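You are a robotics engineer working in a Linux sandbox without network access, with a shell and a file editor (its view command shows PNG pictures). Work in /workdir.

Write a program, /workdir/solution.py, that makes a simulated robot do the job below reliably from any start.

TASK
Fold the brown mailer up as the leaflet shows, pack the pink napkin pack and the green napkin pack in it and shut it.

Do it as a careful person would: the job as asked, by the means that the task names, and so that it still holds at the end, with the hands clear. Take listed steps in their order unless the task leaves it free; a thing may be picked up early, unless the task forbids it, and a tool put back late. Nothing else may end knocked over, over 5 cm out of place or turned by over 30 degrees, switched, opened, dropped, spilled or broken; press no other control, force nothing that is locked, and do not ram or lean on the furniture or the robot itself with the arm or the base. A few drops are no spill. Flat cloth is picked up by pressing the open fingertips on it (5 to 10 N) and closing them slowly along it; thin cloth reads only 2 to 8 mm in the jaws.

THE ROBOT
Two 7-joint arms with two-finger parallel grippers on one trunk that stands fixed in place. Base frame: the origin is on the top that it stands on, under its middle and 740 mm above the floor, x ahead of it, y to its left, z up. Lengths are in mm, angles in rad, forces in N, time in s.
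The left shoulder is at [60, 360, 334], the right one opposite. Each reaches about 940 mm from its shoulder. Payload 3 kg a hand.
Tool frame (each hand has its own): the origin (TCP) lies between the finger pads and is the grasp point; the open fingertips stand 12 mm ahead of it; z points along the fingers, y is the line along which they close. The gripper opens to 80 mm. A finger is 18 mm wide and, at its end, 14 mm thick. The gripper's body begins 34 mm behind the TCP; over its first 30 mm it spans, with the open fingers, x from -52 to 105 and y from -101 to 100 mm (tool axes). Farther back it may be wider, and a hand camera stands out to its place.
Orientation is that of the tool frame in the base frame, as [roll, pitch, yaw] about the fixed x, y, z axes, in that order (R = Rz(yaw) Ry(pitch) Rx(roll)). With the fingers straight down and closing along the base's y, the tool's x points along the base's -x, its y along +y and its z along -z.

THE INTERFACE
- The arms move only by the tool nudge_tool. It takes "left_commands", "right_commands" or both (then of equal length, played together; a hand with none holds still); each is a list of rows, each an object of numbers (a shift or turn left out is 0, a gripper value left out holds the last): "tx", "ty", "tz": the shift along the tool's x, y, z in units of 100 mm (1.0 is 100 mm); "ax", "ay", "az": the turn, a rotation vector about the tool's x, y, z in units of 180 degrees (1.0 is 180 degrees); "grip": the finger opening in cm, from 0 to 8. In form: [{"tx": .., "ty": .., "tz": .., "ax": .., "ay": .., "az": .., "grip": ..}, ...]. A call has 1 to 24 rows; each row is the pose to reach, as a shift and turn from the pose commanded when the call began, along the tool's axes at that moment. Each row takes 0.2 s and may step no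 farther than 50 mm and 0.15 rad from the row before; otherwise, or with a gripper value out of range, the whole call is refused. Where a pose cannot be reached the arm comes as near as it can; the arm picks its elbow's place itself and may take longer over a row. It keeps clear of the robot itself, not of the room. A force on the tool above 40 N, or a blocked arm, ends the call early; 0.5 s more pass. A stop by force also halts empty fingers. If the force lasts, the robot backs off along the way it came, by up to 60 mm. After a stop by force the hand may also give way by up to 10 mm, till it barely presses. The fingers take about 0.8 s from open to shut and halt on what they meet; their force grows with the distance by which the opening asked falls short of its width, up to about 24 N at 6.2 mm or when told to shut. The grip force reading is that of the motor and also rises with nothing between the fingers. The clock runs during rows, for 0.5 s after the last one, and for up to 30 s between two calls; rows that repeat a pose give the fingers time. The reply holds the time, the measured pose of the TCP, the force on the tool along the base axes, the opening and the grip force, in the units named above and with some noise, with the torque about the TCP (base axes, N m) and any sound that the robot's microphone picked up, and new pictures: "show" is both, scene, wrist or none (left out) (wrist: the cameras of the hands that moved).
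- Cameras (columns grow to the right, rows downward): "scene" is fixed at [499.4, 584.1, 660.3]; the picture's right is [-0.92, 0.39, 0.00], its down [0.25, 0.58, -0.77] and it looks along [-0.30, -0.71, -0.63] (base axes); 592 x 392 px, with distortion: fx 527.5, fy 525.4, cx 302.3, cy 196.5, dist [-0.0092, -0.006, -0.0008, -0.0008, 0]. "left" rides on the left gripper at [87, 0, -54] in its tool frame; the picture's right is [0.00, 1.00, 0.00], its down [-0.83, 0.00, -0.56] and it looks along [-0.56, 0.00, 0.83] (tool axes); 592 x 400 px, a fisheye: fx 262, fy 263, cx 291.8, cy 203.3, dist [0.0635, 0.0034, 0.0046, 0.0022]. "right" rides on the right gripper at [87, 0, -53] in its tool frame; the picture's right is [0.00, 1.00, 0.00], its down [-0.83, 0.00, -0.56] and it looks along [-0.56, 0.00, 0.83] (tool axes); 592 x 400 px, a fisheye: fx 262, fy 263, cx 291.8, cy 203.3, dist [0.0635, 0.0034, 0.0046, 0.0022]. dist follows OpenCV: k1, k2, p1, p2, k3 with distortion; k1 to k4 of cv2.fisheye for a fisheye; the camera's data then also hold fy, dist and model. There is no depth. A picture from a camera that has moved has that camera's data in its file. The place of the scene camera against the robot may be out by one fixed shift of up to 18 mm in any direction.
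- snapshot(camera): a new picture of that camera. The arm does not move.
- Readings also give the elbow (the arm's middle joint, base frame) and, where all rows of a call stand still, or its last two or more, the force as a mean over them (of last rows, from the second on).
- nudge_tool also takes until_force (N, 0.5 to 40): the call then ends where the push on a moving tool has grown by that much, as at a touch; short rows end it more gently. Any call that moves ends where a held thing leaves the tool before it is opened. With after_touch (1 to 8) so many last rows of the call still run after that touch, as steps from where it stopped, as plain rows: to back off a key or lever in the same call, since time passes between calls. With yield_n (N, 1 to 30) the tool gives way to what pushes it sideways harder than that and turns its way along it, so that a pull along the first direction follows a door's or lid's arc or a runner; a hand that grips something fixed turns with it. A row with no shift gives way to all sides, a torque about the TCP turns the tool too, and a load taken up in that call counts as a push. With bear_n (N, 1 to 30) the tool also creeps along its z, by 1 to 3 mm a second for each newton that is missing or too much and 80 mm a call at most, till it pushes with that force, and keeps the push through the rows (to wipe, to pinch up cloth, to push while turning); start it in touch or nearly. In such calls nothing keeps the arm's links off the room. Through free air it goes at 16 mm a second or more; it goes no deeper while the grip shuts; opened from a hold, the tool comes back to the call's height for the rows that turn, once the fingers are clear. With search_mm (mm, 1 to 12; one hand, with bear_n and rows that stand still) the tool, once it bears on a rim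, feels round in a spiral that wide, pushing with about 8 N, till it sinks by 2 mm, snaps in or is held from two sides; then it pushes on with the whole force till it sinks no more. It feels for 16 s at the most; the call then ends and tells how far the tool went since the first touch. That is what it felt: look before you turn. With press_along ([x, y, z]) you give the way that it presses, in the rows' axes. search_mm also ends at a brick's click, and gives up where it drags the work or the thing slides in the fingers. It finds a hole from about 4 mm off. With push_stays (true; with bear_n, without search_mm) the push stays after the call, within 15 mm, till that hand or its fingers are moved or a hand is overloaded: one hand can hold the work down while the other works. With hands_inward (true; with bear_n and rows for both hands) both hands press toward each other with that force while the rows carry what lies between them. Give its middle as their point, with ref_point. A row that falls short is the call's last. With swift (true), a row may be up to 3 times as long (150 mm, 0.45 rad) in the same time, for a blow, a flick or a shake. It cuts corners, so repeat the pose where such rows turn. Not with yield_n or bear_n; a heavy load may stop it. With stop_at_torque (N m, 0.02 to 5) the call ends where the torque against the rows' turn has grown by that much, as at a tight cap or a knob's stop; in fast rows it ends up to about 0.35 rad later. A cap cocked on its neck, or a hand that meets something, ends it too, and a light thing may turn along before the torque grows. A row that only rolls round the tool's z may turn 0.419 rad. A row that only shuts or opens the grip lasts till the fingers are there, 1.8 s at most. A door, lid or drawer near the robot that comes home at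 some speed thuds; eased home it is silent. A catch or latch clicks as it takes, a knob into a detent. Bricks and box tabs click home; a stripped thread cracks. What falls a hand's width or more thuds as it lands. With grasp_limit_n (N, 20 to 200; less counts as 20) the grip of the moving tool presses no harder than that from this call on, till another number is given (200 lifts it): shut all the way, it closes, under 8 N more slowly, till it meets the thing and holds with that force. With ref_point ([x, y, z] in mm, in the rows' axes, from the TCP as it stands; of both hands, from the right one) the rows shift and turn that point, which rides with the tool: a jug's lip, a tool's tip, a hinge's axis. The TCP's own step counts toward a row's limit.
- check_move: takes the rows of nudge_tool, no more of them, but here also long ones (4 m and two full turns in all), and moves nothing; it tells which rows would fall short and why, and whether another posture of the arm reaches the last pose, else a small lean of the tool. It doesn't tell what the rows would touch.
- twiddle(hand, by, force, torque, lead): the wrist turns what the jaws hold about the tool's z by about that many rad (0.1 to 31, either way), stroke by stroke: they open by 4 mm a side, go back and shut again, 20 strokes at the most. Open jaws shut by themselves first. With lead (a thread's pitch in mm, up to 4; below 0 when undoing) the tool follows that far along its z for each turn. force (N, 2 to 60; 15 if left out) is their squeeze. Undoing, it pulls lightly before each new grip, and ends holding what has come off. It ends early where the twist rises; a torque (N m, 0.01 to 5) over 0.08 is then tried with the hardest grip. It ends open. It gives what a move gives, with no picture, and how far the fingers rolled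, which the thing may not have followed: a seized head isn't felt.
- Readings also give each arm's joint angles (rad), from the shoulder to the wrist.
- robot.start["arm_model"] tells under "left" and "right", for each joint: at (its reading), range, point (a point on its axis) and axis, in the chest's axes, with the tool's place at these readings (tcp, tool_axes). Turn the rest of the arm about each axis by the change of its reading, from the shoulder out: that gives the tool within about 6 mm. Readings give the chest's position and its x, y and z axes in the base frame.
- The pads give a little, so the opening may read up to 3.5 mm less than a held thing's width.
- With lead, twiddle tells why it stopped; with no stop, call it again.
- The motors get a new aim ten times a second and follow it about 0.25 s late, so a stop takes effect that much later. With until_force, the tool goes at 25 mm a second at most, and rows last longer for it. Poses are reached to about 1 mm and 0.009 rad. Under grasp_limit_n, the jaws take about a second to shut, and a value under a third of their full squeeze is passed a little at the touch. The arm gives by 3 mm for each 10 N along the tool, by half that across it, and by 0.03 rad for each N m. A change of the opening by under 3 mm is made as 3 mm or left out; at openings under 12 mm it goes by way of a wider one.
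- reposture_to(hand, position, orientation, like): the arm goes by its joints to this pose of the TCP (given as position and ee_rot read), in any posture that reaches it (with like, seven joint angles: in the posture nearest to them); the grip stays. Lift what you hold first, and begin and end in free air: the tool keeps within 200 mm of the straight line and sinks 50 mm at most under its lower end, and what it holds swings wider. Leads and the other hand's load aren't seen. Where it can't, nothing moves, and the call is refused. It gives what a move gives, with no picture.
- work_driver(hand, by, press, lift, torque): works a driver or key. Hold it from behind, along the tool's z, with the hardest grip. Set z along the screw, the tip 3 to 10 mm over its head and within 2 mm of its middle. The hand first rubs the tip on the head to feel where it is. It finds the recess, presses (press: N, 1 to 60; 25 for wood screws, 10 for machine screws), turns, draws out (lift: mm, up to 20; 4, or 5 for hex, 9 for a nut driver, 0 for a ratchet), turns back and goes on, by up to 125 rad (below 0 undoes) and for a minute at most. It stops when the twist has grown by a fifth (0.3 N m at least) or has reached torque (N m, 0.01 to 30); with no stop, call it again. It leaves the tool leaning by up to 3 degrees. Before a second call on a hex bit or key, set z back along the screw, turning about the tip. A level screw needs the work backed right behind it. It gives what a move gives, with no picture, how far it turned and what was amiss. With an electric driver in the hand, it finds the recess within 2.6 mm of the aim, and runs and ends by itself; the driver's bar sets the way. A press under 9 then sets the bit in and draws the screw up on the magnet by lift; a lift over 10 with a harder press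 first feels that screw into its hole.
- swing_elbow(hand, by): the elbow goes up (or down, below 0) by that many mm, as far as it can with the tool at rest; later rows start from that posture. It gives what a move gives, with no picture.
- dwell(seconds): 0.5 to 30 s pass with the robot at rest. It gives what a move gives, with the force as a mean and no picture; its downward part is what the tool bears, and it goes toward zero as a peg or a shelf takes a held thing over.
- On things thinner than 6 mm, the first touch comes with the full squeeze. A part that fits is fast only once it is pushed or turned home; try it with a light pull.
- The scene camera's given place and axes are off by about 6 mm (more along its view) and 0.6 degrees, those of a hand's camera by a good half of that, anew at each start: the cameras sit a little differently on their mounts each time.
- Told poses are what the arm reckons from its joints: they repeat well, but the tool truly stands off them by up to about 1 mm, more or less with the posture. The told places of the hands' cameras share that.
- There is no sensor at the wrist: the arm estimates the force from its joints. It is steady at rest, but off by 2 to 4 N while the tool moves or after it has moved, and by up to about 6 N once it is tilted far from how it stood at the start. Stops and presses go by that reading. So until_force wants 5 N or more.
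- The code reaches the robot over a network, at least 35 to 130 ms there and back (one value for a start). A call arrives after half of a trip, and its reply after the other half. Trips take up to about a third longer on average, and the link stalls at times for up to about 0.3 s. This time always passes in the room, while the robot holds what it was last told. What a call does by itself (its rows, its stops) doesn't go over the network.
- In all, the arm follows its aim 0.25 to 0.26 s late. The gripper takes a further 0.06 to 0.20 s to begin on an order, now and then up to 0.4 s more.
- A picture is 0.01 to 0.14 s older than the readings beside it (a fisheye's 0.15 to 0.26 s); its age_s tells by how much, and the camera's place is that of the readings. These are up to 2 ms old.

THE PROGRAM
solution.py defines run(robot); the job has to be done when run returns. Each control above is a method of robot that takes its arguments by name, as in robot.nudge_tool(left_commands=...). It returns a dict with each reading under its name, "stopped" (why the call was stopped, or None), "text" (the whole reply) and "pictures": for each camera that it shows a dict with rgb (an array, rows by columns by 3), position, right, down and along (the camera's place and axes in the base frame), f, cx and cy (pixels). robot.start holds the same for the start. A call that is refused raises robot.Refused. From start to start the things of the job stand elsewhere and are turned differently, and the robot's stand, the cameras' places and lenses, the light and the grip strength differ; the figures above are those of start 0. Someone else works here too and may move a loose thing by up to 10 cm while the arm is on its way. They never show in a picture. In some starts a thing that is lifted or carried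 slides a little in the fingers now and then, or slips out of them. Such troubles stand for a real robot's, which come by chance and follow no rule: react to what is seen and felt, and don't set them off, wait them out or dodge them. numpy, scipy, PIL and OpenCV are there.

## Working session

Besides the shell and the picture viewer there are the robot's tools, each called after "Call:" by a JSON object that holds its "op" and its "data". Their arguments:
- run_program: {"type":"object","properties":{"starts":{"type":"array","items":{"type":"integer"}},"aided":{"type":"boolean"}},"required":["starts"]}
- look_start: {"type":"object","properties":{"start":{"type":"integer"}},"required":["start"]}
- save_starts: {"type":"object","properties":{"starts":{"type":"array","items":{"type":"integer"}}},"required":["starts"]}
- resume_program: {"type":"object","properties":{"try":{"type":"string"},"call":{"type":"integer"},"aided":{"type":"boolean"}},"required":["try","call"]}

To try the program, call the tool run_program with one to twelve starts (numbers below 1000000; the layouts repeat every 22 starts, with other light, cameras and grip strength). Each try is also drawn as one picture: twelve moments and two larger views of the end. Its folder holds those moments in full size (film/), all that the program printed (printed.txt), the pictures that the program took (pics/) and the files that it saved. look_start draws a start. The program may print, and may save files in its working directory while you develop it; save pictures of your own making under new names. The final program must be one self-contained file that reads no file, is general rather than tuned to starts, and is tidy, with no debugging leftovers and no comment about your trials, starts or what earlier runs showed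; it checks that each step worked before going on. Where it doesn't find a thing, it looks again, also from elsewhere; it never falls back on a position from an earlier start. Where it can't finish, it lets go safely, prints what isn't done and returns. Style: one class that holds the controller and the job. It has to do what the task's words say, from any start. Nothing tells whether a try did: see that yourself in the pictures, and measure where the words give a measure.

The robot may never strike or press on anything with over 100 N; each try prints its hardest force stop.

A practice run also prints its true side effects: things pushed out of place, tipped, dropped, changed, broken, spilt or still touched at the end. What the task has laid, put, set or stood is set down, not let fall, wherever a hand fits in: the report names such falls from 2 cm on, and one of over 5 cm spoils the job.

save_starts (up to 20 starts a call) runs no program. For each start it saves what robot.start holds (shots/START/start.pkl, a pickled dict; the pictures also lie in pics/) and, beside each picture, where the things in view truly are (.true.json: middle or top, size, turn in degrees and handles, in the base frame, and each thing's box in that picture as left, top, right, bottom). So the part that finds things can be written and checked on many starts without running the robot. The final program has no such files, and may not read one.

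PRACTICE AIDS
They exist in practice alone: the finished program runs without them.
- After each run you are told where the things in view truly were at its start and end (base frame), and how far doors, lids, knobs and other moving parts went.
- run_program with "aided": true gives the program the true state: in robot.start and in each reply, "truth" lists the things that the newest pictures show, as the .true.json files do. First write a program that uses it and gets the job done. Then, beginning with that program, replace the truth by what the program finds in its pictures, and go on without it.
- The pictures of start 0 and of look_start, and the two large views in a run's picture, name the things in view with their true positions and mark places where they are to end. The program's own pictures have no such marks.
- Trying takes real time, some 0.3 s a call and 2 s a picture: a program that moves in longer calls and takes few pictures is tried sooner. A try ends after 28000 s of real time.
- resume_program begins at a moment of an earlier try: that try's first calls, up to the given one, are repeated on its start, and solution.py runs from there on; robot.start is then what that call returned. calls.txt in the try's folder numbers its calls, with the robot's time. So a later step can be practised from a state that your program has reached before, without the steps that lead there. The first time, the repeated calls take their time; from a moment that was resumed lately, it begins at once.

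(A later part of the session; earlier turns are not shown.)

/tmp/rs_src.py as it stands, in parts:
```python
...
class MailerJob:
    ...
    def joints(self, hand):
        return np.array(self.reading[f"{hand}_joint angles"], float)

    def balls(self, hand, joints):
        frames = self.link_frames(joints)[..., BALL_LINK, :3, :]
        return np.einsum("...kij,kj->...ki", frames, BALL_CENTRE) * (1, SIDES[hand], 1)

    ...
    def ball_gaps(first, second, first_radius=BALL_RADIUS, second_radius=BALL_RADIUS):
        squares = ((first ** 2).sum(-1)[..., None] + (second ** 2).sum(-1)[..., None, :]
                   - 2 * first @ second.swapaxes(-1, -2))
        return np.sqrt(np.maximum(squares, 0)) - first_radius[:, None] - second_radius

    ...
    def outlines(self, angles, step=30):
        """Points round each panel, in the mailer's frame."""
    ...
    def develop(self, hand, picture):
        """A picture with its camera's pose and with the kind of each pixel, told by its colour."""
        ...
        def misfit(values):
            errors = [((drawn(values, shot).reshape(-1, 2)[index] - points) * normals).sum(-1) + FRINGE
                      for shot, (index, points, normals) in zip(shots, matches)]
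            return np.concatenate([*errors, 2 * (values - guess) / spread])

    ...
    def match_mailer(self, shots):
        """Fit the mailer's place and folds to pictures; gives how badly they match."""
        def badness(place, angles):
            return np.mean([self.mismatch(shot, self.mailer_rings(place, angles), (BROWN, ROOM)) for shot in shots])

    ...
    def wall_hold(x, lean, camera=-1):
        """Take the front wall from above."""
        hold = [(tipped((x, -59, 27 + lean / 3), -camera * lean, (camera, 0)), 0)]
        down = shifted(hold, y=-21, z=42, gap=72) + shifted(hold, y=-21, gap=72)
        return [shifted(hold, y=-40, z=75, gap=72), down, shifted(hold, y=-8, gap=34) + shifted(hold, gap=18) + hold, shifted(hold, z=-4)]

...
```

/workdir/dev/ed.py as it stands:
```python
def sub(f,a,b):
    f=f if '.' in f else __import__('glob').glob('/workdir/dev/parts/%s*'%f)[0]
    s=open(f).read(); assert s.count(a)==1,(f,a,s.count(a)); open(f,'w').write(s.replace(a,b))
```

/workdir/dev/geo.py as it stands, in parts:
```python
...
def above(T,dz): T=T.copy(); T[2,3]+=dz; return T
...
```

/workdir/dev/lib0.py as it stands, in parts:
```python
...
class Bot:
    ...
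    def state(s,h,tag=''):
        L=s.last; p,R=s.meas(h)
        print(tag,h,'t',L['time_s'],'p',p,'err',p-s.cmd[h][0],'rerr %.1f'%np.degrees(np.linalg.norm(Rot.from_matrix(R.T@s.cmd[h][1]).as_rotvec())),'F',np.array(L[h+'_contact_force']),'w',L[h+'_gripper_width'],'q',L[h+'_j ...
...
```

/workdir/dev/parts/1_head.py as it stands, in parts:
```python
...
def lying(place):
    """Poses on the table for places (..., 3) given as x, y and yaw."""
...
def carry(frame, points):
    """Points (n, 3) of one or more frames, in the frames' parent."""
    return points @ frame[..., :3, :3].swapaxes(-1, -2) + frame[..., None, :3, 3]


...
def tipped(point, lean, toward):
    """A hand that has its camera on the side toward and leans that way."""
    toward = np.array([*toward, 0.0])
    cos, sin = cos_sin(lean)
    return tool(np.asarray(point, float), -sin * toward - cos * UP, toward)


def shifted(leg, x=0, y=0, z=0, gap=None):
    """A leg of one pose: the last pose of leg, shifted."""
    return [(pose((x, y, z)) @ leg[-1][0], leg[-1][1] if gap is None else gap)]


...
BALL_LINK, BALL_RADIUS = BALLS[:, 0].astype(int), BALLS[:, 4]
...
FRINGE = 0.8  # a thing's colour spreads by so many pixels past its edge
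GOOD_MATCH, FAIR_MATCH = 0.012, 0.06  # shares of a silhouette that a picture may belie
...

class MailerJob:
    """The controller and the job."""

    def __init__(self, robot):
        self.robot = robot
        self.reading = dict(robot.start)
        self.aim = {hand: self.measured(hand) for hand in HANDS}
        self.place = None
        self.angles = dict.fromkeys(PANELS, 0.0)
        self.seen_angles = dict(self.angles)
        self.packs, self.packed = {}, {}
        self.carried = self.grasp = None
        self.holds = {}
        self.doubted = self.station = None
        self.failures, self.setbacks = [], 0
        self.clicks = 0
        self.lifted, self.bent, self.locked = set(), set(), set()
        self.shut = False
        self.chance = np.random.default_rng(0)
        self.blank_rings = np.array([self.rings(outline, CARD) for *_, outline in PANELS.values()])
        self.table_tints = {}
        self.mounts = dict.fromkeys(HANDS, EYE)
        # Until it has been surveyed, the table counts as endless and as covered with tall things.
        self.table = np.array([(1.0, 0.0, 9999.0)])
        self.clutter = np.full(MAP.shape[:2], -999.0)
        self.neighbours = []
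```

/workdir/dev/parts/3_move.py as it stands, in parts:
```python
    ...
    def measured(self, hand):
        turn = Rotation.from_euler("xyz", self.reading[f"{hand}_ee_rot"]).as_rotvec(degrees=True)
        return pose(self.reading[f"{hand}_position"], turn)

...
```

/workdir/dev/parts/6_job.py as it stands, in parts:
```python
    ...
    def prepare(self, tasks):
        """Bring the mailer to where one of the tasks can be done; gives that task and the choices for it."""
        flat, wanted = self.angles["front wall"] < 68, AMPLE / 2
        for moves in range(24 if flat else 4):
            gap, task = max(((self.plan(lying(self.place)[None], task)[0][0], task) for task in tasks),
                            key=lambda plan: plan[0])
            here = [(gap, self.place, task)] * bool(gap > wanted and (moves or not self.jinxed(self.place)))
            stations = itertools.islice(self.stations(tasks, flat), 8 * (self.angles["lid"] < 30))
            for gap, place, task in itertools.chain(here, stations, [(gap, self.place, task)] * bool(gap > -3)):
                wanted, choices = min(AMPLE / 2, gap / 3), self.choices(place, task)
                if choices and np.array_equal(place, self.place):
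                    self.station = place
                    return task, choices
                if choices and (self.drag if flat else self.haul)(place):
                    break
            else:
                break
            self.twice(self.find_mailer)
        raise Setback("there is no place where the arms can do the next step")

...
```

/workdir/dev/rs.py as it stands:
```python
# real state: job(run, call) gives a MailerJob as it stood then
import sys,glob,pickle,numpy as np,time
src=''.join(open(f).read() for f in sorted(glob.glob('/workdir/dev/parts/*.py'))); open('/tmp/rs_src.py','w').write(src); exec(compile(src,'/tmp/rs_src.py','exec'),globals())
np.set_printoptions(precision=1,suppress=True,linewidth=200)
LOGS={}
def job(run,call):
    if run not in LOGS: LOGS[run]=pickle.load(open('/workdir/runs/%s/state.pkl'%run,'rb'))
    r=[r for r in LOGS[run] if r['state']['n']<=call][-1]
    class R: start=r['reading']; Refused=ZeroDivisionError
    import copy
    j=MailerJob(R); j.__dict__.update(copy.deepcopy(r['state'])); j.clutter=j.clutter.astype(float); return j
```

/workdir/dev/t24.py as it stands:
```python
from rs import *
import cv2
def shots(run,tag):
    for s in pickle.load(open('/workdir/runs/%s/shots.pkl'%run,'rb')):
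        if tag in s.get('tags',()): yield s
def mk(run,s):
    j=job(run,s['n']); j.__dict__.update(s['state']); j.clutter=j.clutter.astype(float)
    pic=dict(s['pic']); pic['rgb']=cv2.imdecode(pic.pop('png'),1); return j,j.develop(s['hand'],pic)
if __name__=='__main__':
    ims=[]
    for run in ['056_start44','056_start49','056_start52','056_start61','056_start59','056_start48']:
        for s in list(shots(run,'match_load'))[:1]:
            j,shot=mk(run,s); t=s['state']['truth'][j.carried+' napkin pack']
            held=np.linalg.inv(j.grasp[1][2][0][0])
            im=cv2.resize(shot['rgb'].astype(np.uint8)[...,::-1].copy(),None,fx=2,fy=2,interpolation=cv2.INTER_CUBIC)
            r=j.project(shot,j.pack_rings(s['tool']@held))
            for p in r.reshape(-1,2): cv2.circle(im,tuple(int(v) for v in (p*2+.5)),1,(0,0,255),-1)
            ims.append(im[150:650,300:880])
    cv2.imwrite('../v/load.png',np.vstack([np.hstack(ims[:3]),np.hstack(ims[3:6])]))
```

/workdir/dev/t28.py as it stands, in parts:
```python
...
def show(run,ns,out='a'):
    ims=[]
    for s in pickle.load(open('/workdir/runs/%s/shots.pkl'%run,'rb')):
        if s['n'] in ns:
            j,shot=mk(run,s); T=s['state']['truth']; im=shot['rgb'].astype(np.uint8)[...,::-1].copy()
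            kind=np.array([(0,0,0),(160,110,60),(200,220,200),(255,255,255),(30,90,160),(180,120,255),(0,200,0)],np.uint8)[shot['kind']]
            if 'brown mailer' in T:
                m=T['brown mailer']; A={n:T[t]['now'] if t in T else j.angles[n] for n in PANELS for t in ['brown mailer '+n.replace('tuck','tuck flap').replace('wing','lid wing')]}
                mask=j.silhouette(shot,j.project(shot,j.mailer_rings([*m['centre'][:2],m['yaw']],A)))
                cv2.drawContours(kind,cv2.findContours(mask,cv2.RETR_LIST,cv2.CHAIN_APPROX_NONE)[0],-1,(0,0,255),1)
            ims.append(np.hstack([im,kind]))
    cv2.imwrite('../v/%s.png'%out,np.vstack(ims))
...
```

```bash
cd /workdir/dev; cat > t63.py <<'E'
from rs import *
def show(run,calls,hand,wing):
    for c in calls:
        j=job(run,c); q=j.joints(hand); b=j.balls(hand,q); Mi=np.linalg.inv(lying(j.place)); bl=carry(Mi,b)
        w=j.outlines(j.angles,6)[wing]; g=j.ball_gaps(bl,w,BALL_RADIUS,np.zeros(len(w))).min(1); o=np.argsort(g)[:3]
        print(run,c,np.round(q,2).tolist(),'tcp',carry(Mi,j.measured(hand)[None,:3,3])[0],[(int(i),int(BALL_LINK[i]),round(g[i])) for i in o],'t',j.reading['time_s'])
show('067_start52',(878,879,882,894,895,896,897,898),'right','left wing')
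show('067_start60',(907,908,911,923,924,925,926),'left','right wing')
E
python3 t63.py; cd ../runs; sed -n '/== folding the lid/,/== creasing/p' 067_start90/log.txt | cut -c1-170 | head -n 64;  sed -n '893,898p' 067_start52/calls.txt; sed -n '/== creasing/,/== folding the tuck/p' 067_start88/log.txt | cut -c1-170
```

```text
067_start52 878 [0.69, -0.17, -0.02, 2.95, -1.98, 0.05, -1.05] tcp [ -9.1 -98.8 120.2] [(32, 8, 34), (34, 8, 40), (30, 8, 52)] t 1869.2
067_start52 879 [0.82, 0.18, 0.06, 2.77, -2.49, 0.22, -0.33] tcp [ -8.9 -79.6  45.4] [(27, 7, 10), (34, 8, 12), (32, 8, 22)] t 1871.0
067_start52 882 [0.87, 0.19, 0.07, 2.76, -2.38, 0.22, -0.39] tcp [ -9.7 -58.7  45.9] [(27, 7, 6), (34, 8, 12), (30, 8, 17)] t 1876.5
067_start52 894 [0.87, 0.19, 0.07, 2.76, -2.39, 0.22, -0.39] tcp [ -9.8 -58.4  45.6] [(27, 7, 6), (34, 8, 11), (30, 8, 17)] t 1903.9
067_start52 895 [0.81, 0.18, 0.06, 2.77, -2.48, 0.22, -0.33] tcp [ -9.7 -79.9  45.9] [(27, 7, 10), (34, 8, 12), (32, 8, 21)] t 1906.5
067_start52 896 [0.7, -0.17, -0.03, 2.95, -1.97, 0.05, -1.05] tcp [ -9.1 -99.1 120.9] [(32, 8, 35), (34, 8, 41), (30, 8, 53)] t 1908.1
067_start52 897 [0.74, -0.51, -0.0, 2.85, -0.94, 0.64, -1.19] tcp [ 104.7 -171.8  271.1] [(35, 8, 218), (0, 0, 220), (21, 5, 223)] t 1910.3
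067_start52 898 [0.81, -0.86, -0.0, 2.74, 0.07, 1.24, -1.31] tcp [  -0.1 -114.8  359.9] [(0, 0, 220), (1, 0, 227), (3, 1, 233)] t 1912.5
067_start60 907 [0.47, 0.08, 0.2, 2.88, -0.91, -0.23, -2.76] tcp [ 10.  -99.  119.9] [(32, 8, 41), (34, 8, 43), (30, 8, 61)] t 1993.5
067_start60 908 [0.92, 0.39, -0.05, 2.88, -0.29, -0.51, -3.19] tcp [ 10.  -79.7  45. ] [(27, 7, 13), (34, 8, 19), (32, 8, 28)] t 1995.1
067_start60 911 [1.0, 0.39, -0.04, 2.9, -0.21, -0.53, -3.19] tcp [  9.5 -59.1  45.3] [(27, 7, 8), (34, 8, 14), (32, 8, 22)] t 2000.6
067_start60 923 [1.0, 0.4, -0.04, 2.89, -0.21, -0.54, -3.19] tcp [ 10.2 -59.1  43.5] [(27, 7, 7), (34, 8, 14), (32, 8, 22)] t 2033.6
067_start60 924 [0.92, 0.39, -0.05, 2.88, -0.3, -0.5, -3.19] tcp [  9.8 -80.   44.9] [(27, 7, 12), (34, 8, 17), (32, 8, 27)] t 2036.1
067_start60 925 [0.52, 0.07, 0.14, 2.87, -0.94, -0.23, -2.74] tcp [  9.9 -99.6 120.8] [(32, 8, 40), (34, 8, 43), (30, 8, 59)] t 2037.8
067_start60 926 [0.68, -0.19, 0.09, 2.67, -0.42, 0.46, -2.33] tcp [ -21.2 -195.6  224.4] [(21, 5, 190), (35, 8, 192), (20, 5, 199)] t 2039.6
== folding the lid's wings: call 559 t1164 cpu67
prepared right side right [299.9  12.7 -48.6] hold [2] way [0] cpu1 gap 28
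  564 glance [2.5 0.2 0.3] [0.002, 0.001] true [ 2.1 -1.7 -0.4]
565 take_hold M+3+0-0  |l F-1,-2,0 w71.9
566 close M+2-0-0  |l F-1,-2,0 w2.6
567 grip M+3-1+1  |l F-1,-2,1 w2.6
568 leg M+3-1+1  |l F-1,0,11 w2.6 e4
573 fold M+2-2+1 lwt=87 |r F0,-1,-1 w79.4
575 fold M+1-1+1 rw=127 |r F2,-1,2 w79.2
576 fold M+1-0+1 ld=-3 rw=154 |r F1,-2,2 w79.2
578 away M+1-1+1 rw=88 |r F0,-1,1 w79.4
583 leave_hold M+2-2-0 ld=-1 rwt=88 |l F-1,-2,1 w71.5
584 leave_hold M+2-2-0  |l F0,-1,0 w71.5
589 find[0.001] [297.8  12.1 -47.9] err [ 3.1  0.2 -1.1] t=-13+13 low=90+5 lwt=87+3 rw=88-1121 BAD
prepared right side right [297.8  12.1 -47.9] hold [2] way [0] cpu1 gap 28
  594 glance [ 2.8  0.2 -0.2] [0.002, 0.001] true [ 2.2 -2.1 -1.1]
595 take_hold M+3+0-1  |l F-1,-1,2 w71.5
596 close M+2-1-0  |l F-0,-2,0 w2.6
597 grip M+2-1-0  |l F-0,-2,0 w2.6
598 leg M+2-1-0  |l F-3,-1,12 w2.6 e4
602 fold M+3-1-0  |r F2,-1,0 w79.4
604 fold M+3-1-0 rw=126 |r F-0,-1,2 w79.4
605 fold M+2-1+1 ld=-3 rw=157 |r F1,-2,1 w79.4
607 away M+2-1+1 rw=92 |r F-1,-2,2 w79.4
612 leave_hold M+3-1+1 ld=-1 |l F-0,-1,1 w71.5
613 leave_hold M+3-1+1  |l F1,-1,0 w71.5
617 find[0.001] [296.7  11.1 -46.8] err [ 3.1  0.2 -0.2] t=-13+13 low=90+5 lwt=87+3 rw=92-1127 BAD
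prepared right side right [296.7  11.1 -46.8] hold [2] way [0] cpu1 gap 27
  622 glance [ 2.7  0.7 -0.1] [0.002, 0.001] true [ 2.3 -2.1 -0.2]
623 take_hold M+3+0-0  |l F-2,-1,1 w71.5
624 close M+3-1-0  |l F-0,-2,1 w2.6
625 grip M+3-1-0  |l F-1,-2,1 w2.6
626 leg M+3-1-0  |l F-4,1,14 w2.6 e4
630 fold M+3-1-0  |r F0,-1,-0 w79.4
632 fold M+3-1-0 rw=126 |r F-0,-1,1 w79.4
633 fold M+3-1-0 ld=-3 rw=158 |r F2,-3,1 w79.4
635 away M+3-1+1 rw=94 |r F1,-0,2 w79.4
640 leave_hold M+2-2-0 ld=-1 |l F0,-1,1 w71.5
641 leave_hold M+2-2-0  |l F-0,-2,0 w71.5
   posture left off 0.22 False
646 find[0.009] [294.9   9.9 -46.3] err [ 2.8  0.2 -0.7] t=-13+13 low=90+5 lwt=87+3 liw=93-3 rw=94-1134 BAD
prepared right side right [294.9   9.9 -46.3] hold [2] way [0] cpu1 gap 25
  651 glance [ 2.6  0.6 -0.1] [0.001, 0.001] true [ 2.1 -1.9 -0.7]
652 take_hold M+3+0-1  |l F0,-1,1 w71.5
653 close M+2-1+0  |l F0,-2,1 w2.6
654 grip M+2-1+0  |l F-1,-2,0 w2.6
655 leg M+2-1+0  |l F-3,-0,12 w2.6 e5
659 fold M+3-1+0  |r F-0,-3,1 w79.4
661 fold M+3-1+0 rw=125 |r F-0,0,2 w79.4
662 fold M+3-1+0 rw=159 |r F-1,1,2 w79.4
664 away M+3-1+0 rw=95 |r F-0,1,1 w79.4
669 leave_hold M+3-1+0  |l F0,-2,0 w71.7
670 leave_hold M+3-1+0  |l F0,-1,-0 w71.7
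   posture left off 0.24 False
675 find[0.001] [293.5   9.2 -45.4] err [ 3.3  0.3 -0.6] bw=89-3 t=-13+13 low=90+5 lwt=87+3 liw=93-3 rw=95+130 BAD
haul right [293.5   9.2 -45.4] [299.2  14.6 -67.9] [305.   20.  -90.4]
  683 glance [ 0.6 -1.  -0.1] [0.002, 0.002] true [ 2.5 -2.2 -0.6]
684 take_hold M+3+0-1  |r F-0,-2,0 w71.5
685 close M+4-0-1  |r F0,-0,0 w2.6
686 grip M+4-0-1  |r F-0,-0,-1 w2.6
687 haul M+4+12-46  |r F-2,-2,3 w2.6
688 leave_hold M+5+0-1  |r F0,-1,1 w71.5
689 leave_hold M+5+0-1  |r F0,-1,1 w71.5
693 find[0.0] [305.4  16.3 -89.7] err [ 1.3 -0.4 -1.3] bw=89-3 t=-13+13 low=90+4 lwt=87+3 liw=93-3 rwt=88+3 rw=95+130 BAD
893 1902.2 s reposture_to
894 1903.9 s reposture_to
895 1906.5 s nudge_tool
896 1908.1 s nudge_tool
897 1910.3 s reposture_to
898 1912.5 s reposture_to
== creasing the tuck: call 645 t1300 cpu89
prepared left side left [290.9  -1.1 -95.1] hold [1] way [1] cpu1 gap 33
  650 glance [-1.4  1.1  0.6] [0.003, 0.0] true [0.1 0.1 1.1]
651 take_hold M-0+0+1  |r F-0,-1,3 w71.8
652 close M-0+1+0 lwt=87 |r F-1,-1,2 w2.9
653 grip M+1+1+0  |r F-1,-1,2 w2.9
654 leg M+1+1+0  |r F1,-1,11 w2.9 e3
658 kink_tuck M+1+1+0  |l F0,1,1 w59.9
659 hold M+1+1+0 ld=2 t=-2 |l F-0,2,1 w2.7
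660 grip M+1+1+0  |l F-1,2,1 w2.9
661 kink M+1+2+0 bw=86 ld=-9 t=43 |l F1,0,6 w2.7 e2
663 away M+1+1+0 bw=90 t=22 |l F1,4,-2 w50.4
667 leave_hold M+1+1+0 ld=1 |r F0,1,3 w71.8
668 leave_hold M+1+1+0  |r F1,0,2 w71.8
675 find[0.0] [290.2  -0.4 -95.5] err [1.4 1.9 0.5] ld=1-4 t=22+6 low=90+3 lwt=87+3 
== folding the tuck: call 675 t1365 cpu91
```

```bash
cd /workdir/dev; cat > e73.py <<'E'
from ed import sub
sub('5','''    def wall_hold(x, lean, camera=-1):
        """Take the front wall from above."""
        hold = [(tipped((x, -59, 27 + lean / 3), -camera * lean, (camera, 0)), 0)]
        down = shifted(hold, y=-21, z=42, gap=72) + shifted(hold, y=-21, gap=72)
        return [shifted(hold, y=-40, z=75, gap=72), down, shifted(hold, y=-8, gap=34) + shifted(hold, gap=18) + hold, shifted(hold, z=-4)]
''','''    def wall_hold(x, lean, camera=-1, aside=0):
        """Take the front wall from above; the hand comes and goes so far to the right of its hold."""
        hold = [(tipped((x, -59, 27 + lean / 3), -camera * lean, (camera, 0)), 0)]
        down = shifted(hold, aside, -21, 42, 72) + shifted(hold, aside, -21, 0, 72)
        close = shifted(hold, y=-8, gap=34) + shifted(hold, gap=18) + hold
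        return [shifted(hold, aside, -40, 75, 72), down, close, shifted(hold, z=-4)]
''')
sub('1','''LID_HOLDS = (-8, 16, -1), (-5, 22, 1), (-20, 12, 1), (-45, 0, 1)  # holds on the front wall that clear the wings''',
'''LID_HOLDS = (-8, 16, -1), (-5, 22, 1, 24), (-20, 12, 1, 8), (-45, 0, 1)  # front wall holds that clear the wings''')
sub('4','''        def misfit(values):
            errors = [((drawn(values, shot).reshape(-1, 2)[index] - points) * normals).sum(-1) + FRINGE
                      for shot, (index, points, normals) in zip(shots, matches)]
            return np.concatenate([*errors, 2 * (values - guess) / spread])
''','''        def misfit(change):
            errors = [((drawn(values + change, shot).reshape(-1, 2)[index] - points) * normals).sum(-1) + FRINGE
                      for shot, (index, points, normals) in zip(shots, matches)]
            return np.concatenate([*errors, 2 * (values + change - guess) / spread])
''')
sub('4','''            values = least_squares(misfit, values, loss="cauchy", f_scale=reach / 4, x_scale=spread, max_nfev=6).x
''','''            values = values + least_squares(misfit, np.zeros(len(guess)), loss="cauchy", f_scale=reach / 4,
                                            x_scale=spread, max_nfev=6).x
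''')
sub('6','costs = (1 + (wrap','costs = (1.5 + (wrap')
E
python3 e73.py; cat t28.py; cat > t64.py <<'E'
import sys,glob,pickle,numpy as np,time,copy,cv2
def load(d):
    ns={}; exec(''.join(open(f).read() for f in sorted(glob.glob(d+'/*.py'))),ns); return ns
NEW,OLD=load('parts'),load('old/parts_067')
np.set_printoptions(precision=1,suppress=True,linewidth=200)
def short(n): return ''.join(w[0] for w in n.split())+('d' if n=='lid' else '')
TN={n:'brown mailer '+n.replace('tuck','tuck flap').replace('wing','lid wing') for n in NEW['PANELS'] if n!='base'}
for run in sys.argv[1:]:
    S=pickle.load(open('../runs/%s/shots.pkl'%run,'rb')); L={r['state']['n']:r['reading'] for r in pickle.load(open('../runs/%s/state.pkl'%run,'rb'))}
    prev=None
    for i,s in enumerate(S):
        isf='find_mailer' in s['tags']
        first=isf and not prev; prev=isf
        if not first: continue
        grp=[s]+([S[i+1]] if s['state']['angles']['tuck']>10 else [])
        out=[]
        for ns in (OLD,NEW):
            class R: start=L[s['n']]; Refused=ZeroDivisionError
            j=ns['MailerJob'](R); j.__dict__.update(copy.deepcopy(s['state'])); shots=[]
            for g in grp:
                j.reading=dict(L[g['n']]); p=dict(g['pic']); p['rgb']=cv2.imdecode(p['png'],1); shots.append(j.develop(g['hand'],p))
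            bad,place,ang=j.match_mailer(shots); T=s['state']['truth']; m=T['brown mailer']; e=place-[*m['centre'][:2],m['yaw']]; e[2]=ns['wrap'](e[2])
            d={n:ang[n]-T[t]['now'] for n,t in TN.items() if t in T}
            out.append((np.hypot(*e[:2]),abs(e[2]),np.mean(np.abs(list(d.values()))),'%.3f %s %s'%(bad,e,' '.join('%s%+.0f'%(short(n),v) for n,v in d.items() if abs(v)>5))))
        if abs(out[0][0]-out[1][0])>.6 or abs(out[0][2]-out[1][2])>.3: print(run[4:],s['n'],'OLD',out[0][3],'| NEW',out[1][3],flush=True)
        globals().setdefault('A',[]).append([o[:3] for o in out])
print(len(A),np.round(np.mean(A,0),2).tolist())
E
(OMP_NUM_THREADS=1 timeout 150 python3 t64.py 067_start90 067_start88 067_start99 > /tmp/a0 2>&1 &  OMP_NUM_THREADS=1 timeout 150 python3 t64.py 067_start60 067_start81 067_start94 > /tmp/a1 2>&1; wait); cat /tmp/a0 /tmp/a1
```

```text
from t24 import *
import sys
def show(run,ns,out='a'):
    ims=[]
    for s in pickle.load(open('/workdir/runs/%s/shots.pkl'%run,'rb')):
        if s['n'] in ns:
            j,shot=mk(run,s); T=s['state']['truth']; im=shot['rgb'].astype(np.uint8)[...,::-1].copy()
            kind=np.array([(0,0,0),(160,110,60),(200,220,200),(255,255,255),(30,90,160),(180,120,255),(0,200,0)],np.uint8)[shot['kind']]
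            if 'brown mailer' in T:
                m=T['brown mailer']; A={n:T[t]['now'] if t in T else j.angles[n] for n in PANELS for t in ['brown mailer '+n.replace('tuck','tuck flap').replace('wing','lid wing')]}
                mask=j.silhouette(shot,j.project(shot,j.mailer_rings([*m['centre'][:2],m['yaw']],A)))
                cv2.drawContours(kind,cv2.findContours(mask,cv2.RETR_LIST,cv2.CHAIN_APPROX_NONE)[0],-1,(0,0,255),1)
            ims.append(np.hstack([im,kind]))
    cv2.imwrite('../v/%s.png'%out,np.vstack(ims))
if __name__=='__main__':
    if len(sys.argv)==2: print([(s['n'],s['tags'][1]) for s in pickle.load(open('/workdir/runs/%s/shots.pkl'%sys.argv[1],'rb'))])
    else: show(sys.argv[1],list(map(int,sys.argv[2:])))
start90 589 OLD 0.001 [-2.2  2.1  1.1] t+13 rw-1121 | NEW 0.001 [-2.2  2.1  1.1] t+13 rw-22
start90 617 OLD 0.001 [-2.3  2.1  0.2] t+13 rw-1127 | NEW 0.001 [-2.3  2.1  0.2] t+13 rw-22
start90 646 OLD 0.009 [-2.1  1.9  0.7] t+13 rw-1134 | NEW 0.001 [-2.2  2.   0.7] t+13
start90 675 OLD 0.001 [-2.5  2.2  0.6] t+13 rw+130 | NEW 0.001 [-2.2  2.   0.5] t+13 rw-31
start90 754 OLD 0.000 [-0.6 -0.  -0.1] rw+118 | NEW 0.010 [-0.5  0.1 -0. ] rw+130
start99 170 OLD 0.000 [ 1.3 -0.9  0.1] lbe-6 rbe-5 | NEW 0.000 [ 1.5 -0.7  0.1] 
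start99 725 OLD 0.000 [-0.3 -1.9 -0.3]  | NEW 0.000 [ 0.9 -0.2 -0.3] 
82 [[1.73, 0.45, 4.29], [1.71, 0.44, 1.67]]
start60 179 OLD 0.000 [ 1.2 -0.2 -0.4] lbe-5 | NEW 0.000 [ 1.4 -0.2 -0.4] 
start60 1078 OLD 0.005 [-2.1  1.5 -0.2] t-14 | NEW 0.000 [-1.8  1.3 -0.3] 
start81 175 OLD 0.007 [-0.6  0.3  0.5] t+9 lbe-8 rbe-8 | NEW 0.000 [-0.9 -0.5  0.7] t+9
start94 708 OLD 0.000 [0.  0.6 0. ]  | NEW 0.000 [-0.1  0.6  0.1] lw+10 rw+8
92 [[1.9, 0.36, 1.34], [1.9, 0.37, 1.32]]
```

```bash
cd /workdir/dev; python3 t28.py 067_start90 589 617; grep -n " t=-\?[0-9]" ../runs/067_start90/log.txt | head -n 5 | cut -c1-200
```

```text
78:167 fold M+0-2+1 bw=118 ld=7 t=-13 lfe=-1 |l F1,1,2 w53.7
88:188 find[0.0] [284.6  21.1 -78.7] err [-1.  -0.4 -0.3] bw=86+3 ld=1-8 t=-12+12 BAD
98:201 find[0.0] [320.9   0.3 -48.6] err [-0.5  0.5 -0.4] bw=79+3 ld=1-7 t=-12+12 BAD
111:234 find[0.0] [316.9   0.3 -48.7] err [ 0.9  0.6 -0.3] bw=79+3 ld=1-7 t=-12+12 lbe=-12-3 rfe=83+6 BAD
124:267 find[0.0] [319.4  -1.1 -48.5] err [ 0.4  0.5 -0.5] bw=78+3 ld=0-7 t=-12+12 rfe=83+6 BAD
```

View /workdir/v/a.png

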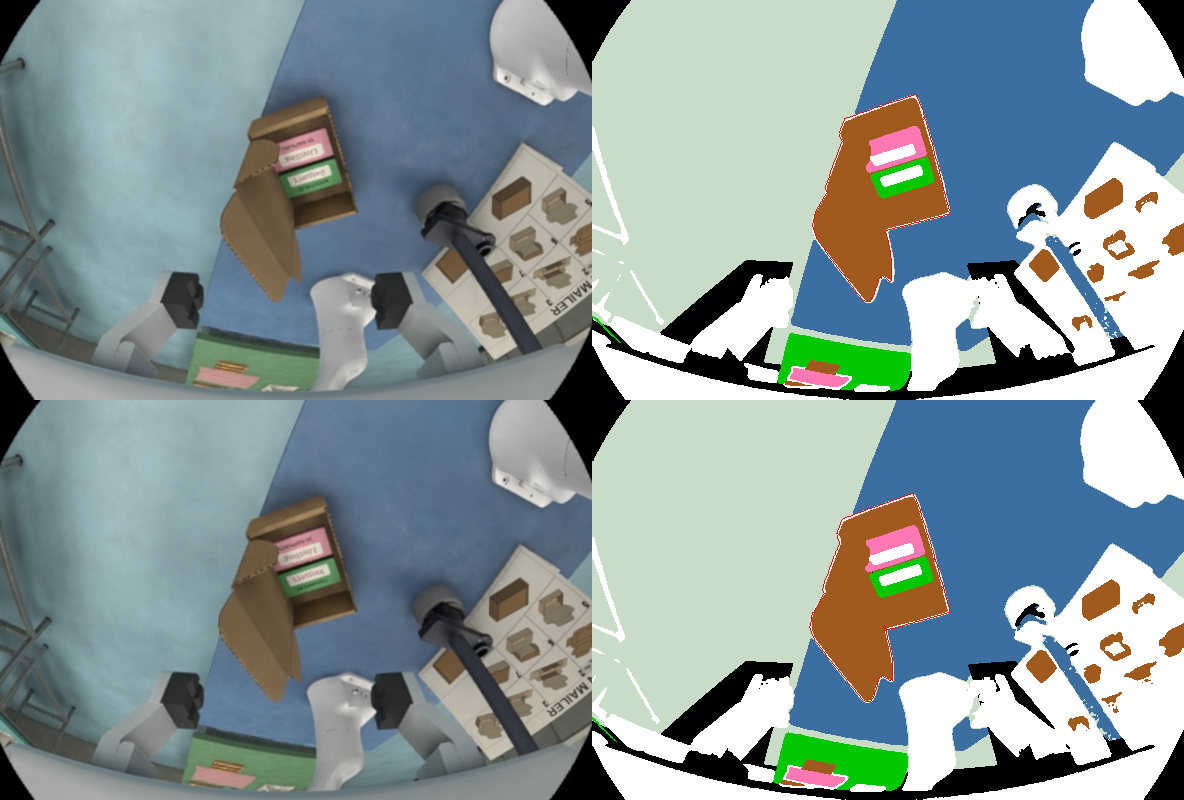

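```bash
cd /workdir/dev; cat > e74.py <<'E'
from ed import sub
sub('4','''            place, angles = values[:3], {**angles, **dict(zip(names, values[3:]))}
            return badness(place, angles), place, angles
''','''            place, fitted = values[:3], {**angles, **dict(zip(names, values[3:]))}
            for name in names:
                # A wing that hides inside the silhouette stays as it was expected.
                kept = {**fitted, name: self.angles[name]}
                if "wing" in name and badness(place, kept) < badness(place, fitted) + GOOD_MATCH / 24:
                    fitted = kept
            return badness(place, fitted), place, fitted
''')
sub('6','self.fold_wing, 6)','self.fold_wing, 8)')
E
python3 e74.py; sed -i "s/if not first: continue/if not first or max(s['state']['angles'][w+' wing'] for w in ('left','right'))<10: continue/; s/if abs(out\[0\]\[0\]-out\[1\]\[0\])>.6 or abs(out\[0\]\[2\]-out\[1\]\[2\])>.3: print/if abs(out[0][0]-out[1][0])>.6 or abs(out[0][2]-out[1][2])>.3 or 'w' in out[1][3]: print/" t64.py
(OMP_NUM_THREADS=1 timeout 100 python3 t64.py 067_start90 067_start52 067_start47 066_start34 066_start64 066_start42 067_start88 > /tmp/a0 2>&1 &  OMP_NUM_THREADS=1 timeout 100 python3 t64.py 066_start31 066_start32 067_start94 063_start70 063_start83 063_start66 066_start25 > /tmp/a1 2>&1; wait); cat /tmp/a0 /tmp/a1
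```

```text
start90 589 OLD 0.001 [-2.2  2.1  1.1] t+13 rw-1121 | NEW 0.001 [-2.2  2.1  1.1] t+13
start90 617 OLD 0.001 [-2.3  2.1  0.2] t+13 rw-1127 | NEW 0.001 [-2.3  2.1  0.2] t+13
start90 646 OLD 0.009 [-2.1  1.9  0.7] t+13 rw-1134 | NEW 0.001 [-2.2  2.   0.7] t+13
start90 675 OLD 0.001 [-2.5  2.2  0.6] t+13 rw+130 | NEW 0.001 [-2.2  2.   0.5] t+13
start90 693 OLD 0.000 [0.4 1.3 1.3] t+13 rw+130 | NEW 0.000 [0.4 1.3 1.3] t+13 rw+130
start90 723 OLD 0.000 [-0.3  1.2  0.7] t+13 rw+130 | NEW 0.000 [-0.3  1.2  0.7] t+13 rw+130
start90 754 OLD 0.000 [-0.6 -0.  -0.1] rw+118 | NEW 0.010 [-0.5  0.1 -0. ] rw+130
start90 793 OLD 0.000 [-1.9  3.4  0.1] low+5 | NEW 0.000 [-2.   3.4  0.1] low+5
start52 835 OLD 0.000 [-0.7 -2.7  0.2] fw-6 | NEW 0.000 [-0.6 -2.6  0.2] fw-6
start52 874 OLD 0.000 [-2.   2.8 -0.1] fw-6 | NEW 0.000 [-2.   2.8 -0.1] fw-6
start52 900 OLD 0.000 [-1.8  2.4  0. ] fw-6 | NEW 0.000 [-1.8  2.4  0. ] fw-6
start47 742 OLD 0.000 [ 0.1 -2.5 -0.9] fw-6 | NEW 0.000 [ 0.1 -2.5 -0.9] fw-6
start47 776 OLD 0.000 [-1.1  0.2 -0.7] fw-6 | NEW 0.000 [-1.1  0.2 -0.7] fw-6
start47 802 OLD 0.000 [-1.9 -0.1 -0.4] fw-6 | NEW 0.000 [-1.9 -0.1 -0.4] fw-6
start47 833 OLD 0.000 [ 0.2 -2.7 -0.6] fw-6 | NEW 0.000 [ 0.2 -2.7 -0.6] fw-6
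start47 860 OLD 0.000 [ 0.1 -2.7 -0.1] fw-6 | NEW 0.000 [ 0.1 -2.7 -0.1] fw-6
start47 874 OLD 0.000 [-1.4 -2.  -0.6] fw-6 | NEW 0.000 [-1.4 -2.  -0.6] fw-6
start34 754 OLD 0.000 [ 1.  -2.1 -0.5] fw-7 | NEW 0.000 [ 1.  -2.1 -0.5] fw-7
start34 790 OLD 0.000 [ 0.3  0.1 -0.1] fw-6 | NEW 0.000 [ 0.2  0.1 -0.2] fw-6
start34 816 OLD 0.000 [ 0.9 -0.2 -0.8] fw-6 | NEW 0.000 [ 0.9 -0.2 -0.8] fw-6
start34 873 OLD 0.000 [ 2.1 -3.3 -0.8] fw-7 | NEW 0.000 [ 2.2 -3.1 -0.9] fw-7
start64 758 OLD 0.000 [ 0.7  0.2 -1. ]  | NEW 0.000 [ 0.7  0.2 -1. ] lw+6
start64 774 OLD 0.000 [-1.5  0.9 -0.1] fw-5 | NEW 0.000 [-1.5  1.  -0.1] fw-5
start64 799 OLD 0.000 [-1.3  0.7 -0.4] fw-5 rfe-5 | NEW 0.000 [-1.3  0.7 -0.4] fw-5 rfe-5
start42 1055 OLD 0.000 [-1.2 -0.1 -0.5]  | NEW 0.000 [-1.2 -0.  -0.6] lw+6
start42 1115 OLD 0.009 [-1.2 -0.2 -0.7] t+34 | NEW 0.005 [-1.2 -0.2 -0.7] t+22
start88 645 OLD 0.000 [-0.1 -0.1 -1.1]  | NEW 0.000 [-0.1 -0.1 -1.1] lw+6
50 [[1.97, 0.52, 6.33], [1.96, 0.52, 1.98]]
start31 685 OLD 0.000 [ 1.5 -2.6 -0.7] fw-6 | NEW 0.000 [ 1.5 -2.8 -0.6] fw-6
start31 704 OLD 0.000 [1.  1.7 0.1] fw-6 | NEW 0.000 [1.  1.7 0.1] fw-6
start31 731 OLD 0.000 [1.5 0.9 0.2] fw-6 | NEW 0.000 [1.5 1.  0.2] fw-6
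start32 874 OLD 0.000 [-0.6 -0.6 -0.4] rw-7 | NEW 0.000 [-0.5 -0.6 -0.3] 
start32 891 OLD 0.000 [-0.8 -1.2 -0.1] rw-7 | NEW 0.000 [-0.8 -1.  -0.2] rw-7
start32 913 OLD 0.000 [-0.7 -0.1 -0.5] rw-7 | NEW 0.000 [-0.7 -0.1 -0.5] rw-7
start70 609 OLD 0.000 [ 2.3 -0.9  0.1] fw-5 rwt+5 | NEW 0.000 [ 2.3 -0.9  0.1] fw-5 rwt+5
start70 630 OLD 0.000 [-1.1  3.  -0.1] rwt+6 | NEW 0.000 [-1.1  3.  -0.1] rwt+6
start70 661 OLD 0.000 [1.  3.5 0. ] rwt+6 riw-5 | NEW 0.000 [1.  3.5 0. ] rwt+6 riw-5
start70 674 OLD 0.000 [3.1 0.2 0.2] rwt+6 riw-5 | NEW 0.000 [3.2 0.2 0.3] rwt+6 riw-5
start70 700 OLD 0.000 [ 2.3 -0.2  0.6] rwt+6 riw-5 | NEW 0.000 [ 2.3 -0.2  0.6] rwt+6 riw-5
start70 729 OLD 0.000 [0.1 1.8 1.1] rwt+6 riw-5 | NEW 0.000 [-0.2  2.1  1. ] rwt+6 riw-5
start70 745 OLD 0.000 [0.3 2.4 0.8] rwt+6 riw-5 | NEW 0.000 [-0.5  2.8  0.7] rwt+6 riw-5
start70 764 OLD 0.000 [ 0.6 -1.9 -0. ] rwt+6 riw-6 | NEW 0.000 [ 0.6 -2.3  0.1] rwt+6 riw-6
start83 954 OLD 0.000 [1.8 4.1 0.2] fw-6 | NEW 0.000 [1.8 4.1 0.3] fw-6
start83 967 OLD 0.000 [ 3.8 -0.3  1. ] fw-7 | NEW 0.000 [ 3.8 -0.3  1. ] fw-7
start83 995 OLD 0.000 [4.6 0.3 0.3] fw-6 | NEW 0.000 [4.6 0.3 0.4] fw-6
start83 1060 OLD 0.000 [3.5 2.5 0.8] ld+8 | NEW 0.000 [2.1 3.6 0.6] 
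start66 745 OLD 0.000 [-1.   3.1 -0.5] lw-5 | NEW 0.000 [-0.8  3.1 -0.4] lw-5
start25 716 OLD 0.000 [-0.5 -1.6  0.1] fw-5 | NEW 0.000 [-0.5 -1.6  0.1] fw-5
start25 773 OLD 0.000 [-0.9  2.1 -0.5] fw-6 | NEW 0.000 [-1.   2.1 -0.5] fw-6
50 [[2.03, 0.49, 1.38], [2.05, 0.49, 1.38]]
```

```bash
cd /workdir/dev; cat drysum.sh; ls /tmp/*.pkl | tr '\n' ' '; (OMP_NUM_THREADS=1 timeout 280 python3 -u dry.py 8 from=ftlw > /tmp/d8.txt 2>&1 &) ; (OMP_NUM_THREADS=1 timeout 280 python3 -u dry.py 20 > /tmp/d20.txt 2>&1 &); sleep 3; awk 'length>120 {print FILENAME":"FNR": "$0}' parts/*.py
```

```text
#!/bin/bash
for l in $1; do echo "#$l hauls $(grep -c ^haul /tmp/d$l.txt) drags $(grep -c ^drag /tmp/d$l.txt) picks $(grep -c ^pick /tmp/d$l.txt) gaps $(grep ^prepared /tmp/d$l.txt | awk '{printf "%s ",$NF}') $(grep '== end' /tmp/d$l.txt | cut -c8-)"; grep -h "Setback\|NOT DONE\|Error\|!!" /tmp/d$l.txt | cut -c1-130 | awk '!s[$0]++' | head -${2:-4}; done
/tmp/dry0_ctt.pkl /tmp/dry0_fte.pkl /tmp/dry0_ftlw.pkl /tmp/dry0_ftt.pkl /tmp/dry0_ltgpa.pkl /tmp/dry0_ltppa.pkl /tmp/dry0_ptgp.pkl /tmp/dry0_ptpp.pkl /tmp/dry0_rtbw.pkl /tmp/dry0_rtfw.pkl /tmp/dry0_rtsw.pkl /tmp/dry0_stl.pkl /tmp/dry10_ctt.pkl /tmp/dry10_fte.pkl /tmp/dry10_ftlw.pkl /tmp/dry10_ftt.pkl /tmp/dry10_ltgpa.pkl /tmp/dry10_ltppa.pkl /tmp/dry10_ptgp.pkl /tmp/dry10_ptpp.pkl /tmp/dry10_rtbw.pkl /tmp/dry10_rtfw.pkl /tmp/dry10_rtsw.pkl /tmp/dry10_stl.pkl /tmp/dry11_ctt.pkl /tmp/dry11_fte.pkl /tmp/dry11_ftlw.pkl /tmp/dry11_ftt.pkl /tmp/dry11_ltgpa.pkl /tmp/dry11_ltppa.pkl /tmp/dry11_ptgp.pkl /tmp/dry11_ptpp.pkl /tmp/dry11_rtbw.pkl /tmp/dry11_rtfw.pkl /tmp/dry11_rtsw.pkl /tmp/dry11_stl.pkl /tmp/dry12_ctt.pkl /tmp/dry12_fte.pkl /tmp/dry12_ftlw.pkl /tmp/dry12_ftt.pkl /tmp/dry12_ltgpa.pkl /tmp/dry12_ltppa.pkl /tmp/dry12_ptgp.pkl /tmp/dry12_ptpp.pkl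 /tmp/dry12_rtbw.pkl /tmp/dry12_rtfw.pkl /tmp/dry12_rtsw.pkl /tmp/dry12_stl.pkl /tmp/dry13_ctt.pkl /tmp/dry13_fte.pkl /tmp/dry13_ftlw.pkl /tmp/dry13_ftt.pkl /tmp/dry13_ltgpa.pkl /tmp/dry13_ltppa.pkl /tmp/dry13_ptgp.pkl /tmp/dry13_ptpp.pkl /tmp/dry13_rtbw.pkl /tmp/dry13_rtfw.pkl /tmp/dry13_rtsw.pkl /tmp/dry13_stl.pkl /tmp/dry14_ctt.pkl /tmp/dry14_fte.pkl /tmp/dry14_ftlw.pkl /tmp/dry14_ftt.pkl /tmp/dry14_ltgpa.pkl /tmp/dry14_ltppa.pkl /tmp/dry14_ptgp.pkl /tmp/dry14_ptpp.pkl /tmp/dry14_rtbw.pkl /tmp/dry14_rtfw.pkl /tmp/dry14_rtsw.pkl /tmp/dry14_stl.pkl /tmp/dry15_ctt.pkl /tmp/dry15_fte.pkl /tmp/dry15_ftlw.pkl /tmp/dry15_ftt.pkl /tmp/dry15_ltgpa.pkl /tmp/dry15_ltppa.pkl /tmp/dry15_ptgp.pkl /tmp/dry15_ptpp.pkl /tmp/dry15_rtbw.pkl /tmp/dry15_rtfw.pkl /tmp/dry15_rtsw.pkl /tmp/dry15_stl.pkl /tmp/dry16_ctt.pkl /tmp/dry16_fte.pkl /tmp/dry16_ftlw.pkl /tmp/dry16_ftt.pkl /tmp/dry16_ltgpa.pkl /tmp/dry16_ltppa.pkl /tmp/dry16_ptgp.pkl /tmp/dry16_ptpp.pkl /tmp/dry16_rtbw.pkl /tmp/dry16_rtfw.pkl /tmp/dry16_rtsw.pkl /tmp/dry16_stl.pkl /tmp/dry17_ctt.pkl /tmp/dry17_fte.pkl /tmp/dry17_ftlw.pkl /tmp/dry17_ftt.pkl /tmp/dry17_ltgpa.pkl /tmp/dry17_ltppa.pkl /tmp/dry17_ptgp.pkl /tmp/dry17_ptpp.pkl /tmp/dry17_rtbw.pkl /tmp/dry17_rtfw.pkl /tmp/dry17_rtsw.pkl /tmp/dry17_stl.pkl /tmp/dry18_ctt.pkl /tmp/dry18_fte.pkl /tmp/dry18_ftlw.pkl /tmp/dry18_ftt.pkl /tmp/dry18_ltgpa.pkl /tmp/dry18_ltppa.pkl /tmp/dry18_ptgp.pkl /tmp/dry18_ptpp.pkl /tmp/dry18_rtbw.pkl /tmp/dry18_rtfw.pkl /tmp/dry18_rtsw.pkl /tmp/dry18_stl.pkl /tmp/dry19_ctt.pkl /tmp/dry19_fte.pkl /tmp/dry19_ftlw.pkl /tmp/dry19_ftt.pkl /tmp/dry19_ltgpa.pkl /tmp/dry19_ltppa.pkl /tmp/dry19_ptgp.pkl /tmp/dry19_ptpp.pkl /tmp/dry19_rtbw.pkl /tmp/dry19_rtfw.pkl /tmp/dry19_rtsw.pkl /tmp/dry19_stl.pkl /tmp/dry1_ctt.pkl /tmp/dry1_fte.pkl /tmp/dry1_ftlw.pkl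 /tmp/dry1_ftt.pkl /tmp/dry1_ltgpa.pkl /tmp/dry1_ltppa.pkl /tmp/dry1_ptgp.pkl /tmp/dry1_ptpp.pkl /tmp/dry1_rtbw.pkl /tmp/dry1_rtfw.pkl /tmp/dry1_rtsw.pkl /tmp/dry1_stl.pkl /tmp/dry20_ctt.pkl /tmp/dry20_fte.pkl /tmp/dry20_ftlw.pkl /tmp/dry20_ftt.pkl /tmp/dry20_ltgpa.pkl /tmp/dry20_ltppa.pkl /tmp/dry20_ptgp.pkl /tmp/dry20_ptpp.pkl /tmp/dry20_rtbw.pkl /tmp/dry20_rtfw.pkl /tmp/dry20_rtsw.pkl /tmp/dry20_stl.pkl /tmp/dry21_ctt.pkl /tmp/dry21_fte.pkl /tmp/dry21_ftlw.pkl /tmp/dry21_ftt.pkl /tmp/dry21_ltgpa.pkl /tmp/dry21_ltppa.pkl /tmp/dry21_ptgp.pkl /tmp/dry21_ptpp.pkl /tmp/dry21_rtbw.pkl /tmp/dry21_rtfw.pkl /tmp/dry21_rtsw.pkl /tmp/dry21_stl.pkl /tmp/dry2_ctt.pkl /tmp/dry2_fte.pkl /tmp/dry2_ftlw.pkl /tmp/dry2_ftt.pkl /tmp/dry2_ltgpa.pkl /tmp/dry2_ltppa.pkl /tmp/dry2_ptgp.pkl /tmp/dry2_ptpp.pkl /tmp/dry2_rtbw.pkl /tmp/dry2_rtfw.pkl /tmp/dry2_rtsw.pkl /tmp/dry2_stl.pkl /tmp/dry3_ctt.pkl /tmp/dry3_fte.pkl /tmp/dry3_ftlw.pkl /tmp/dry3_ftt.pkl /tmp/dry3_ltgpa.pkl /tmp/dry3_ltppa.pkl /tmp/dry3_ptgp.pkl /tmp/dry3_ptpp.pkl /tmp/dry3_rtbw.pkl /tmp/dry3_rtfw.pkl /tmp/dry3_rtsw.pkl /tmp/dry3_stl.pkl /tmp/dry4_ctt.pkl /tmp/dry4_fte.pkl /tmp/dry4_ftlw.pkl /tmp/dry4_ftt.pkl /tmp/dry4_ltgpa.pkl /tmp/dry4_ltppa.pkl /tmp/dry4_ptgp.pkl /tmp/dry4_ptpp.pkl /tmp/dry4_rtbw.pkl /tmp/dry4_rtfw.pkl /tmp/dry4_rtsw.pkl /tmp/dry4_stl.pkl /tmp/dry5_ctt.pkl /tmp/dry5_fte.pkl /tmp/dry5_ftlw.pkl /tmp/dry5_ftt.pkl /tmp/dry5_ltgpa.pkl /tmp/dry5_ltppa.pkl /tmp/dry5_ptgp.pkl /tmp/dry5_ptpp.pkl /tmp/dry5_rtbw.pkl /tmp/dry5_rtfw.pkl /tmp/dry5_rtsw.pkl /tmp/dry5_stl.pkl /tmp/dry6_ctt.pkl /tmp/dry6_fte.pkl /tmp/dry6_ftlw.pkl /tmp/dry6_ftt.pkl /tmp/dry6_ltgpa.pkl /tmp/dry6_ltppa.pkl /tmp/dry6_ptgp.pkl /tmp/dry6_ptpp.pkl /tmp/dry6_rtbw.pkl /tmp/dry6_rtfw.pkl /tmp/dry6_rtsw.pkl /tmp/dry6_stl.pkl /tmp/dry7_ctt.pkl /tmp/dry7_fte.pkl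 /tmp/dry7_ftlw.pkl /tmp/dry7_ftt.pkl /tmp/dry7_ltgpa.pkl /tmp/dry7_ltppa.pkl /tmp/dry7_ptgp.pkl /tmp/dry7_ptpp.pkl /tmp/dry7_rtbw.pkl /tmp/dry7_rtfw.pkl /tmp/dry7_rtsw.pkl /tmp/dry7_stl.pkl /tmp/dry8_ctt.pkl /tmp/dry8_fte.pkl /tmp/dry8_ftlw.pkl /tmp/dry8_ftt.pkl /tmp/dry8_ltgpa.pkl /tmp/dry8_ltppa.pkl /tmp/dry8_ptgp.pkl /tmp/dry8_ptpp.pkl /tmp/dry8_rtbw.pkl /tmp/dry8_rtfw.pkl /tmp/dry8_rtsw.pkl /tmp/dry8_stl.pkl /tmp/dry9_ctt.pkl /tmp/dry9_fte.pkl /tmp/dry9_ftlw.pkl /tmp/dry9_ftt.pkl /tmp/dry9_ltgpa.pkl /tmp/dry9_ltppa.pkl /tmp/dry9_ptgp.pkl /tmp/dry9_ptpp.pkl /tmp/dry9_rtbw.pkl /tmp/dry9_rtfw.pkl /tmp/dry9_rtsw.pkl /tmp/dry9_stl.pkl /tmp/maps.pkl parts/2_arm.py:91:         return (np.hypot(np.minimum(self.on_table(balls), 0), np.maximum(balls[..., 2], 0)) - BALL_RADIUS[which]).min(-1)
parts/4_see.py:28:         half = [(0, -120), (150, -120), (150, -25), (pad + 40, -25), (pad + 18, 15), (pad - 2, 15), (pad - 2, -25), (0, -25)]
parts/4_see.py:196:                 [*place] + [angles[name] for name in names], [30, 30, 10] + [8 if name in moved else 2 for name in names])
parts/5_strokes.py:39:         return [shifted([under], *aside, 90), shifted([under], *aside) + [under], push, back + shifted(back, *aside, 55)]
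parts/5_strokes.py:46:             return jaws((0, 59 + radius * cos + 1.5 * sin, 1.5 + radius * sin - 1.5 * cos), lean, (0, 1), camera, -14), 0
parts/5_strokes.py:118:         lift = [flap(angle, lean) for angle, lean in ((30, 30), (40, 30), (50, 28), (60, 24), (70, 18), (80, 12), (90, 6))]
parts/5_strokes.py:123:             under, lift, fold, down = ([(jaws((x, y, z), lean, (1, 0), 1, gap / 2), gap) for x, z, lean, gap in leg] for leg in (
parts/5_strokes.py:188:         loose = [on_lid(73, back, gap, lean) for gap, lean in zip(np.linspace(ride[-1][1] + 4, 70, 12), np.linspace(31, 0, 12))]
parts/6_job.py:106:             least, first, _ = self.solo_sweep(hand, frames @ [above, beside, *[held] * routes.shape[1], beside, above], frames)
parts/6_job.py:471:         worth = np.minimum(self.remoteness(spots), 540) - np.linalg.norm(spots[:, :2] - self.packs[colour][:2], axis=1) / 20
parts/6_job.py:475:                 self.solo_sweep(hand, lying(places)[:, None] @ self.landmarks(way), np.tile(lying(self.place), (12, 1, 1, 1)))
parts/6_job.py:539:         above, over, down, snug, loose, away = self.stow_stroke(x, -corners[..., 0].min(), corners[..., 2].max() - 12, height)
parts/6_job.py:602:                 near = min((self.aim[hand][:3, 3] for hand in HANDS), key=lambda point: point[2] + 999 * (point[2] > 335))[:2]
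```

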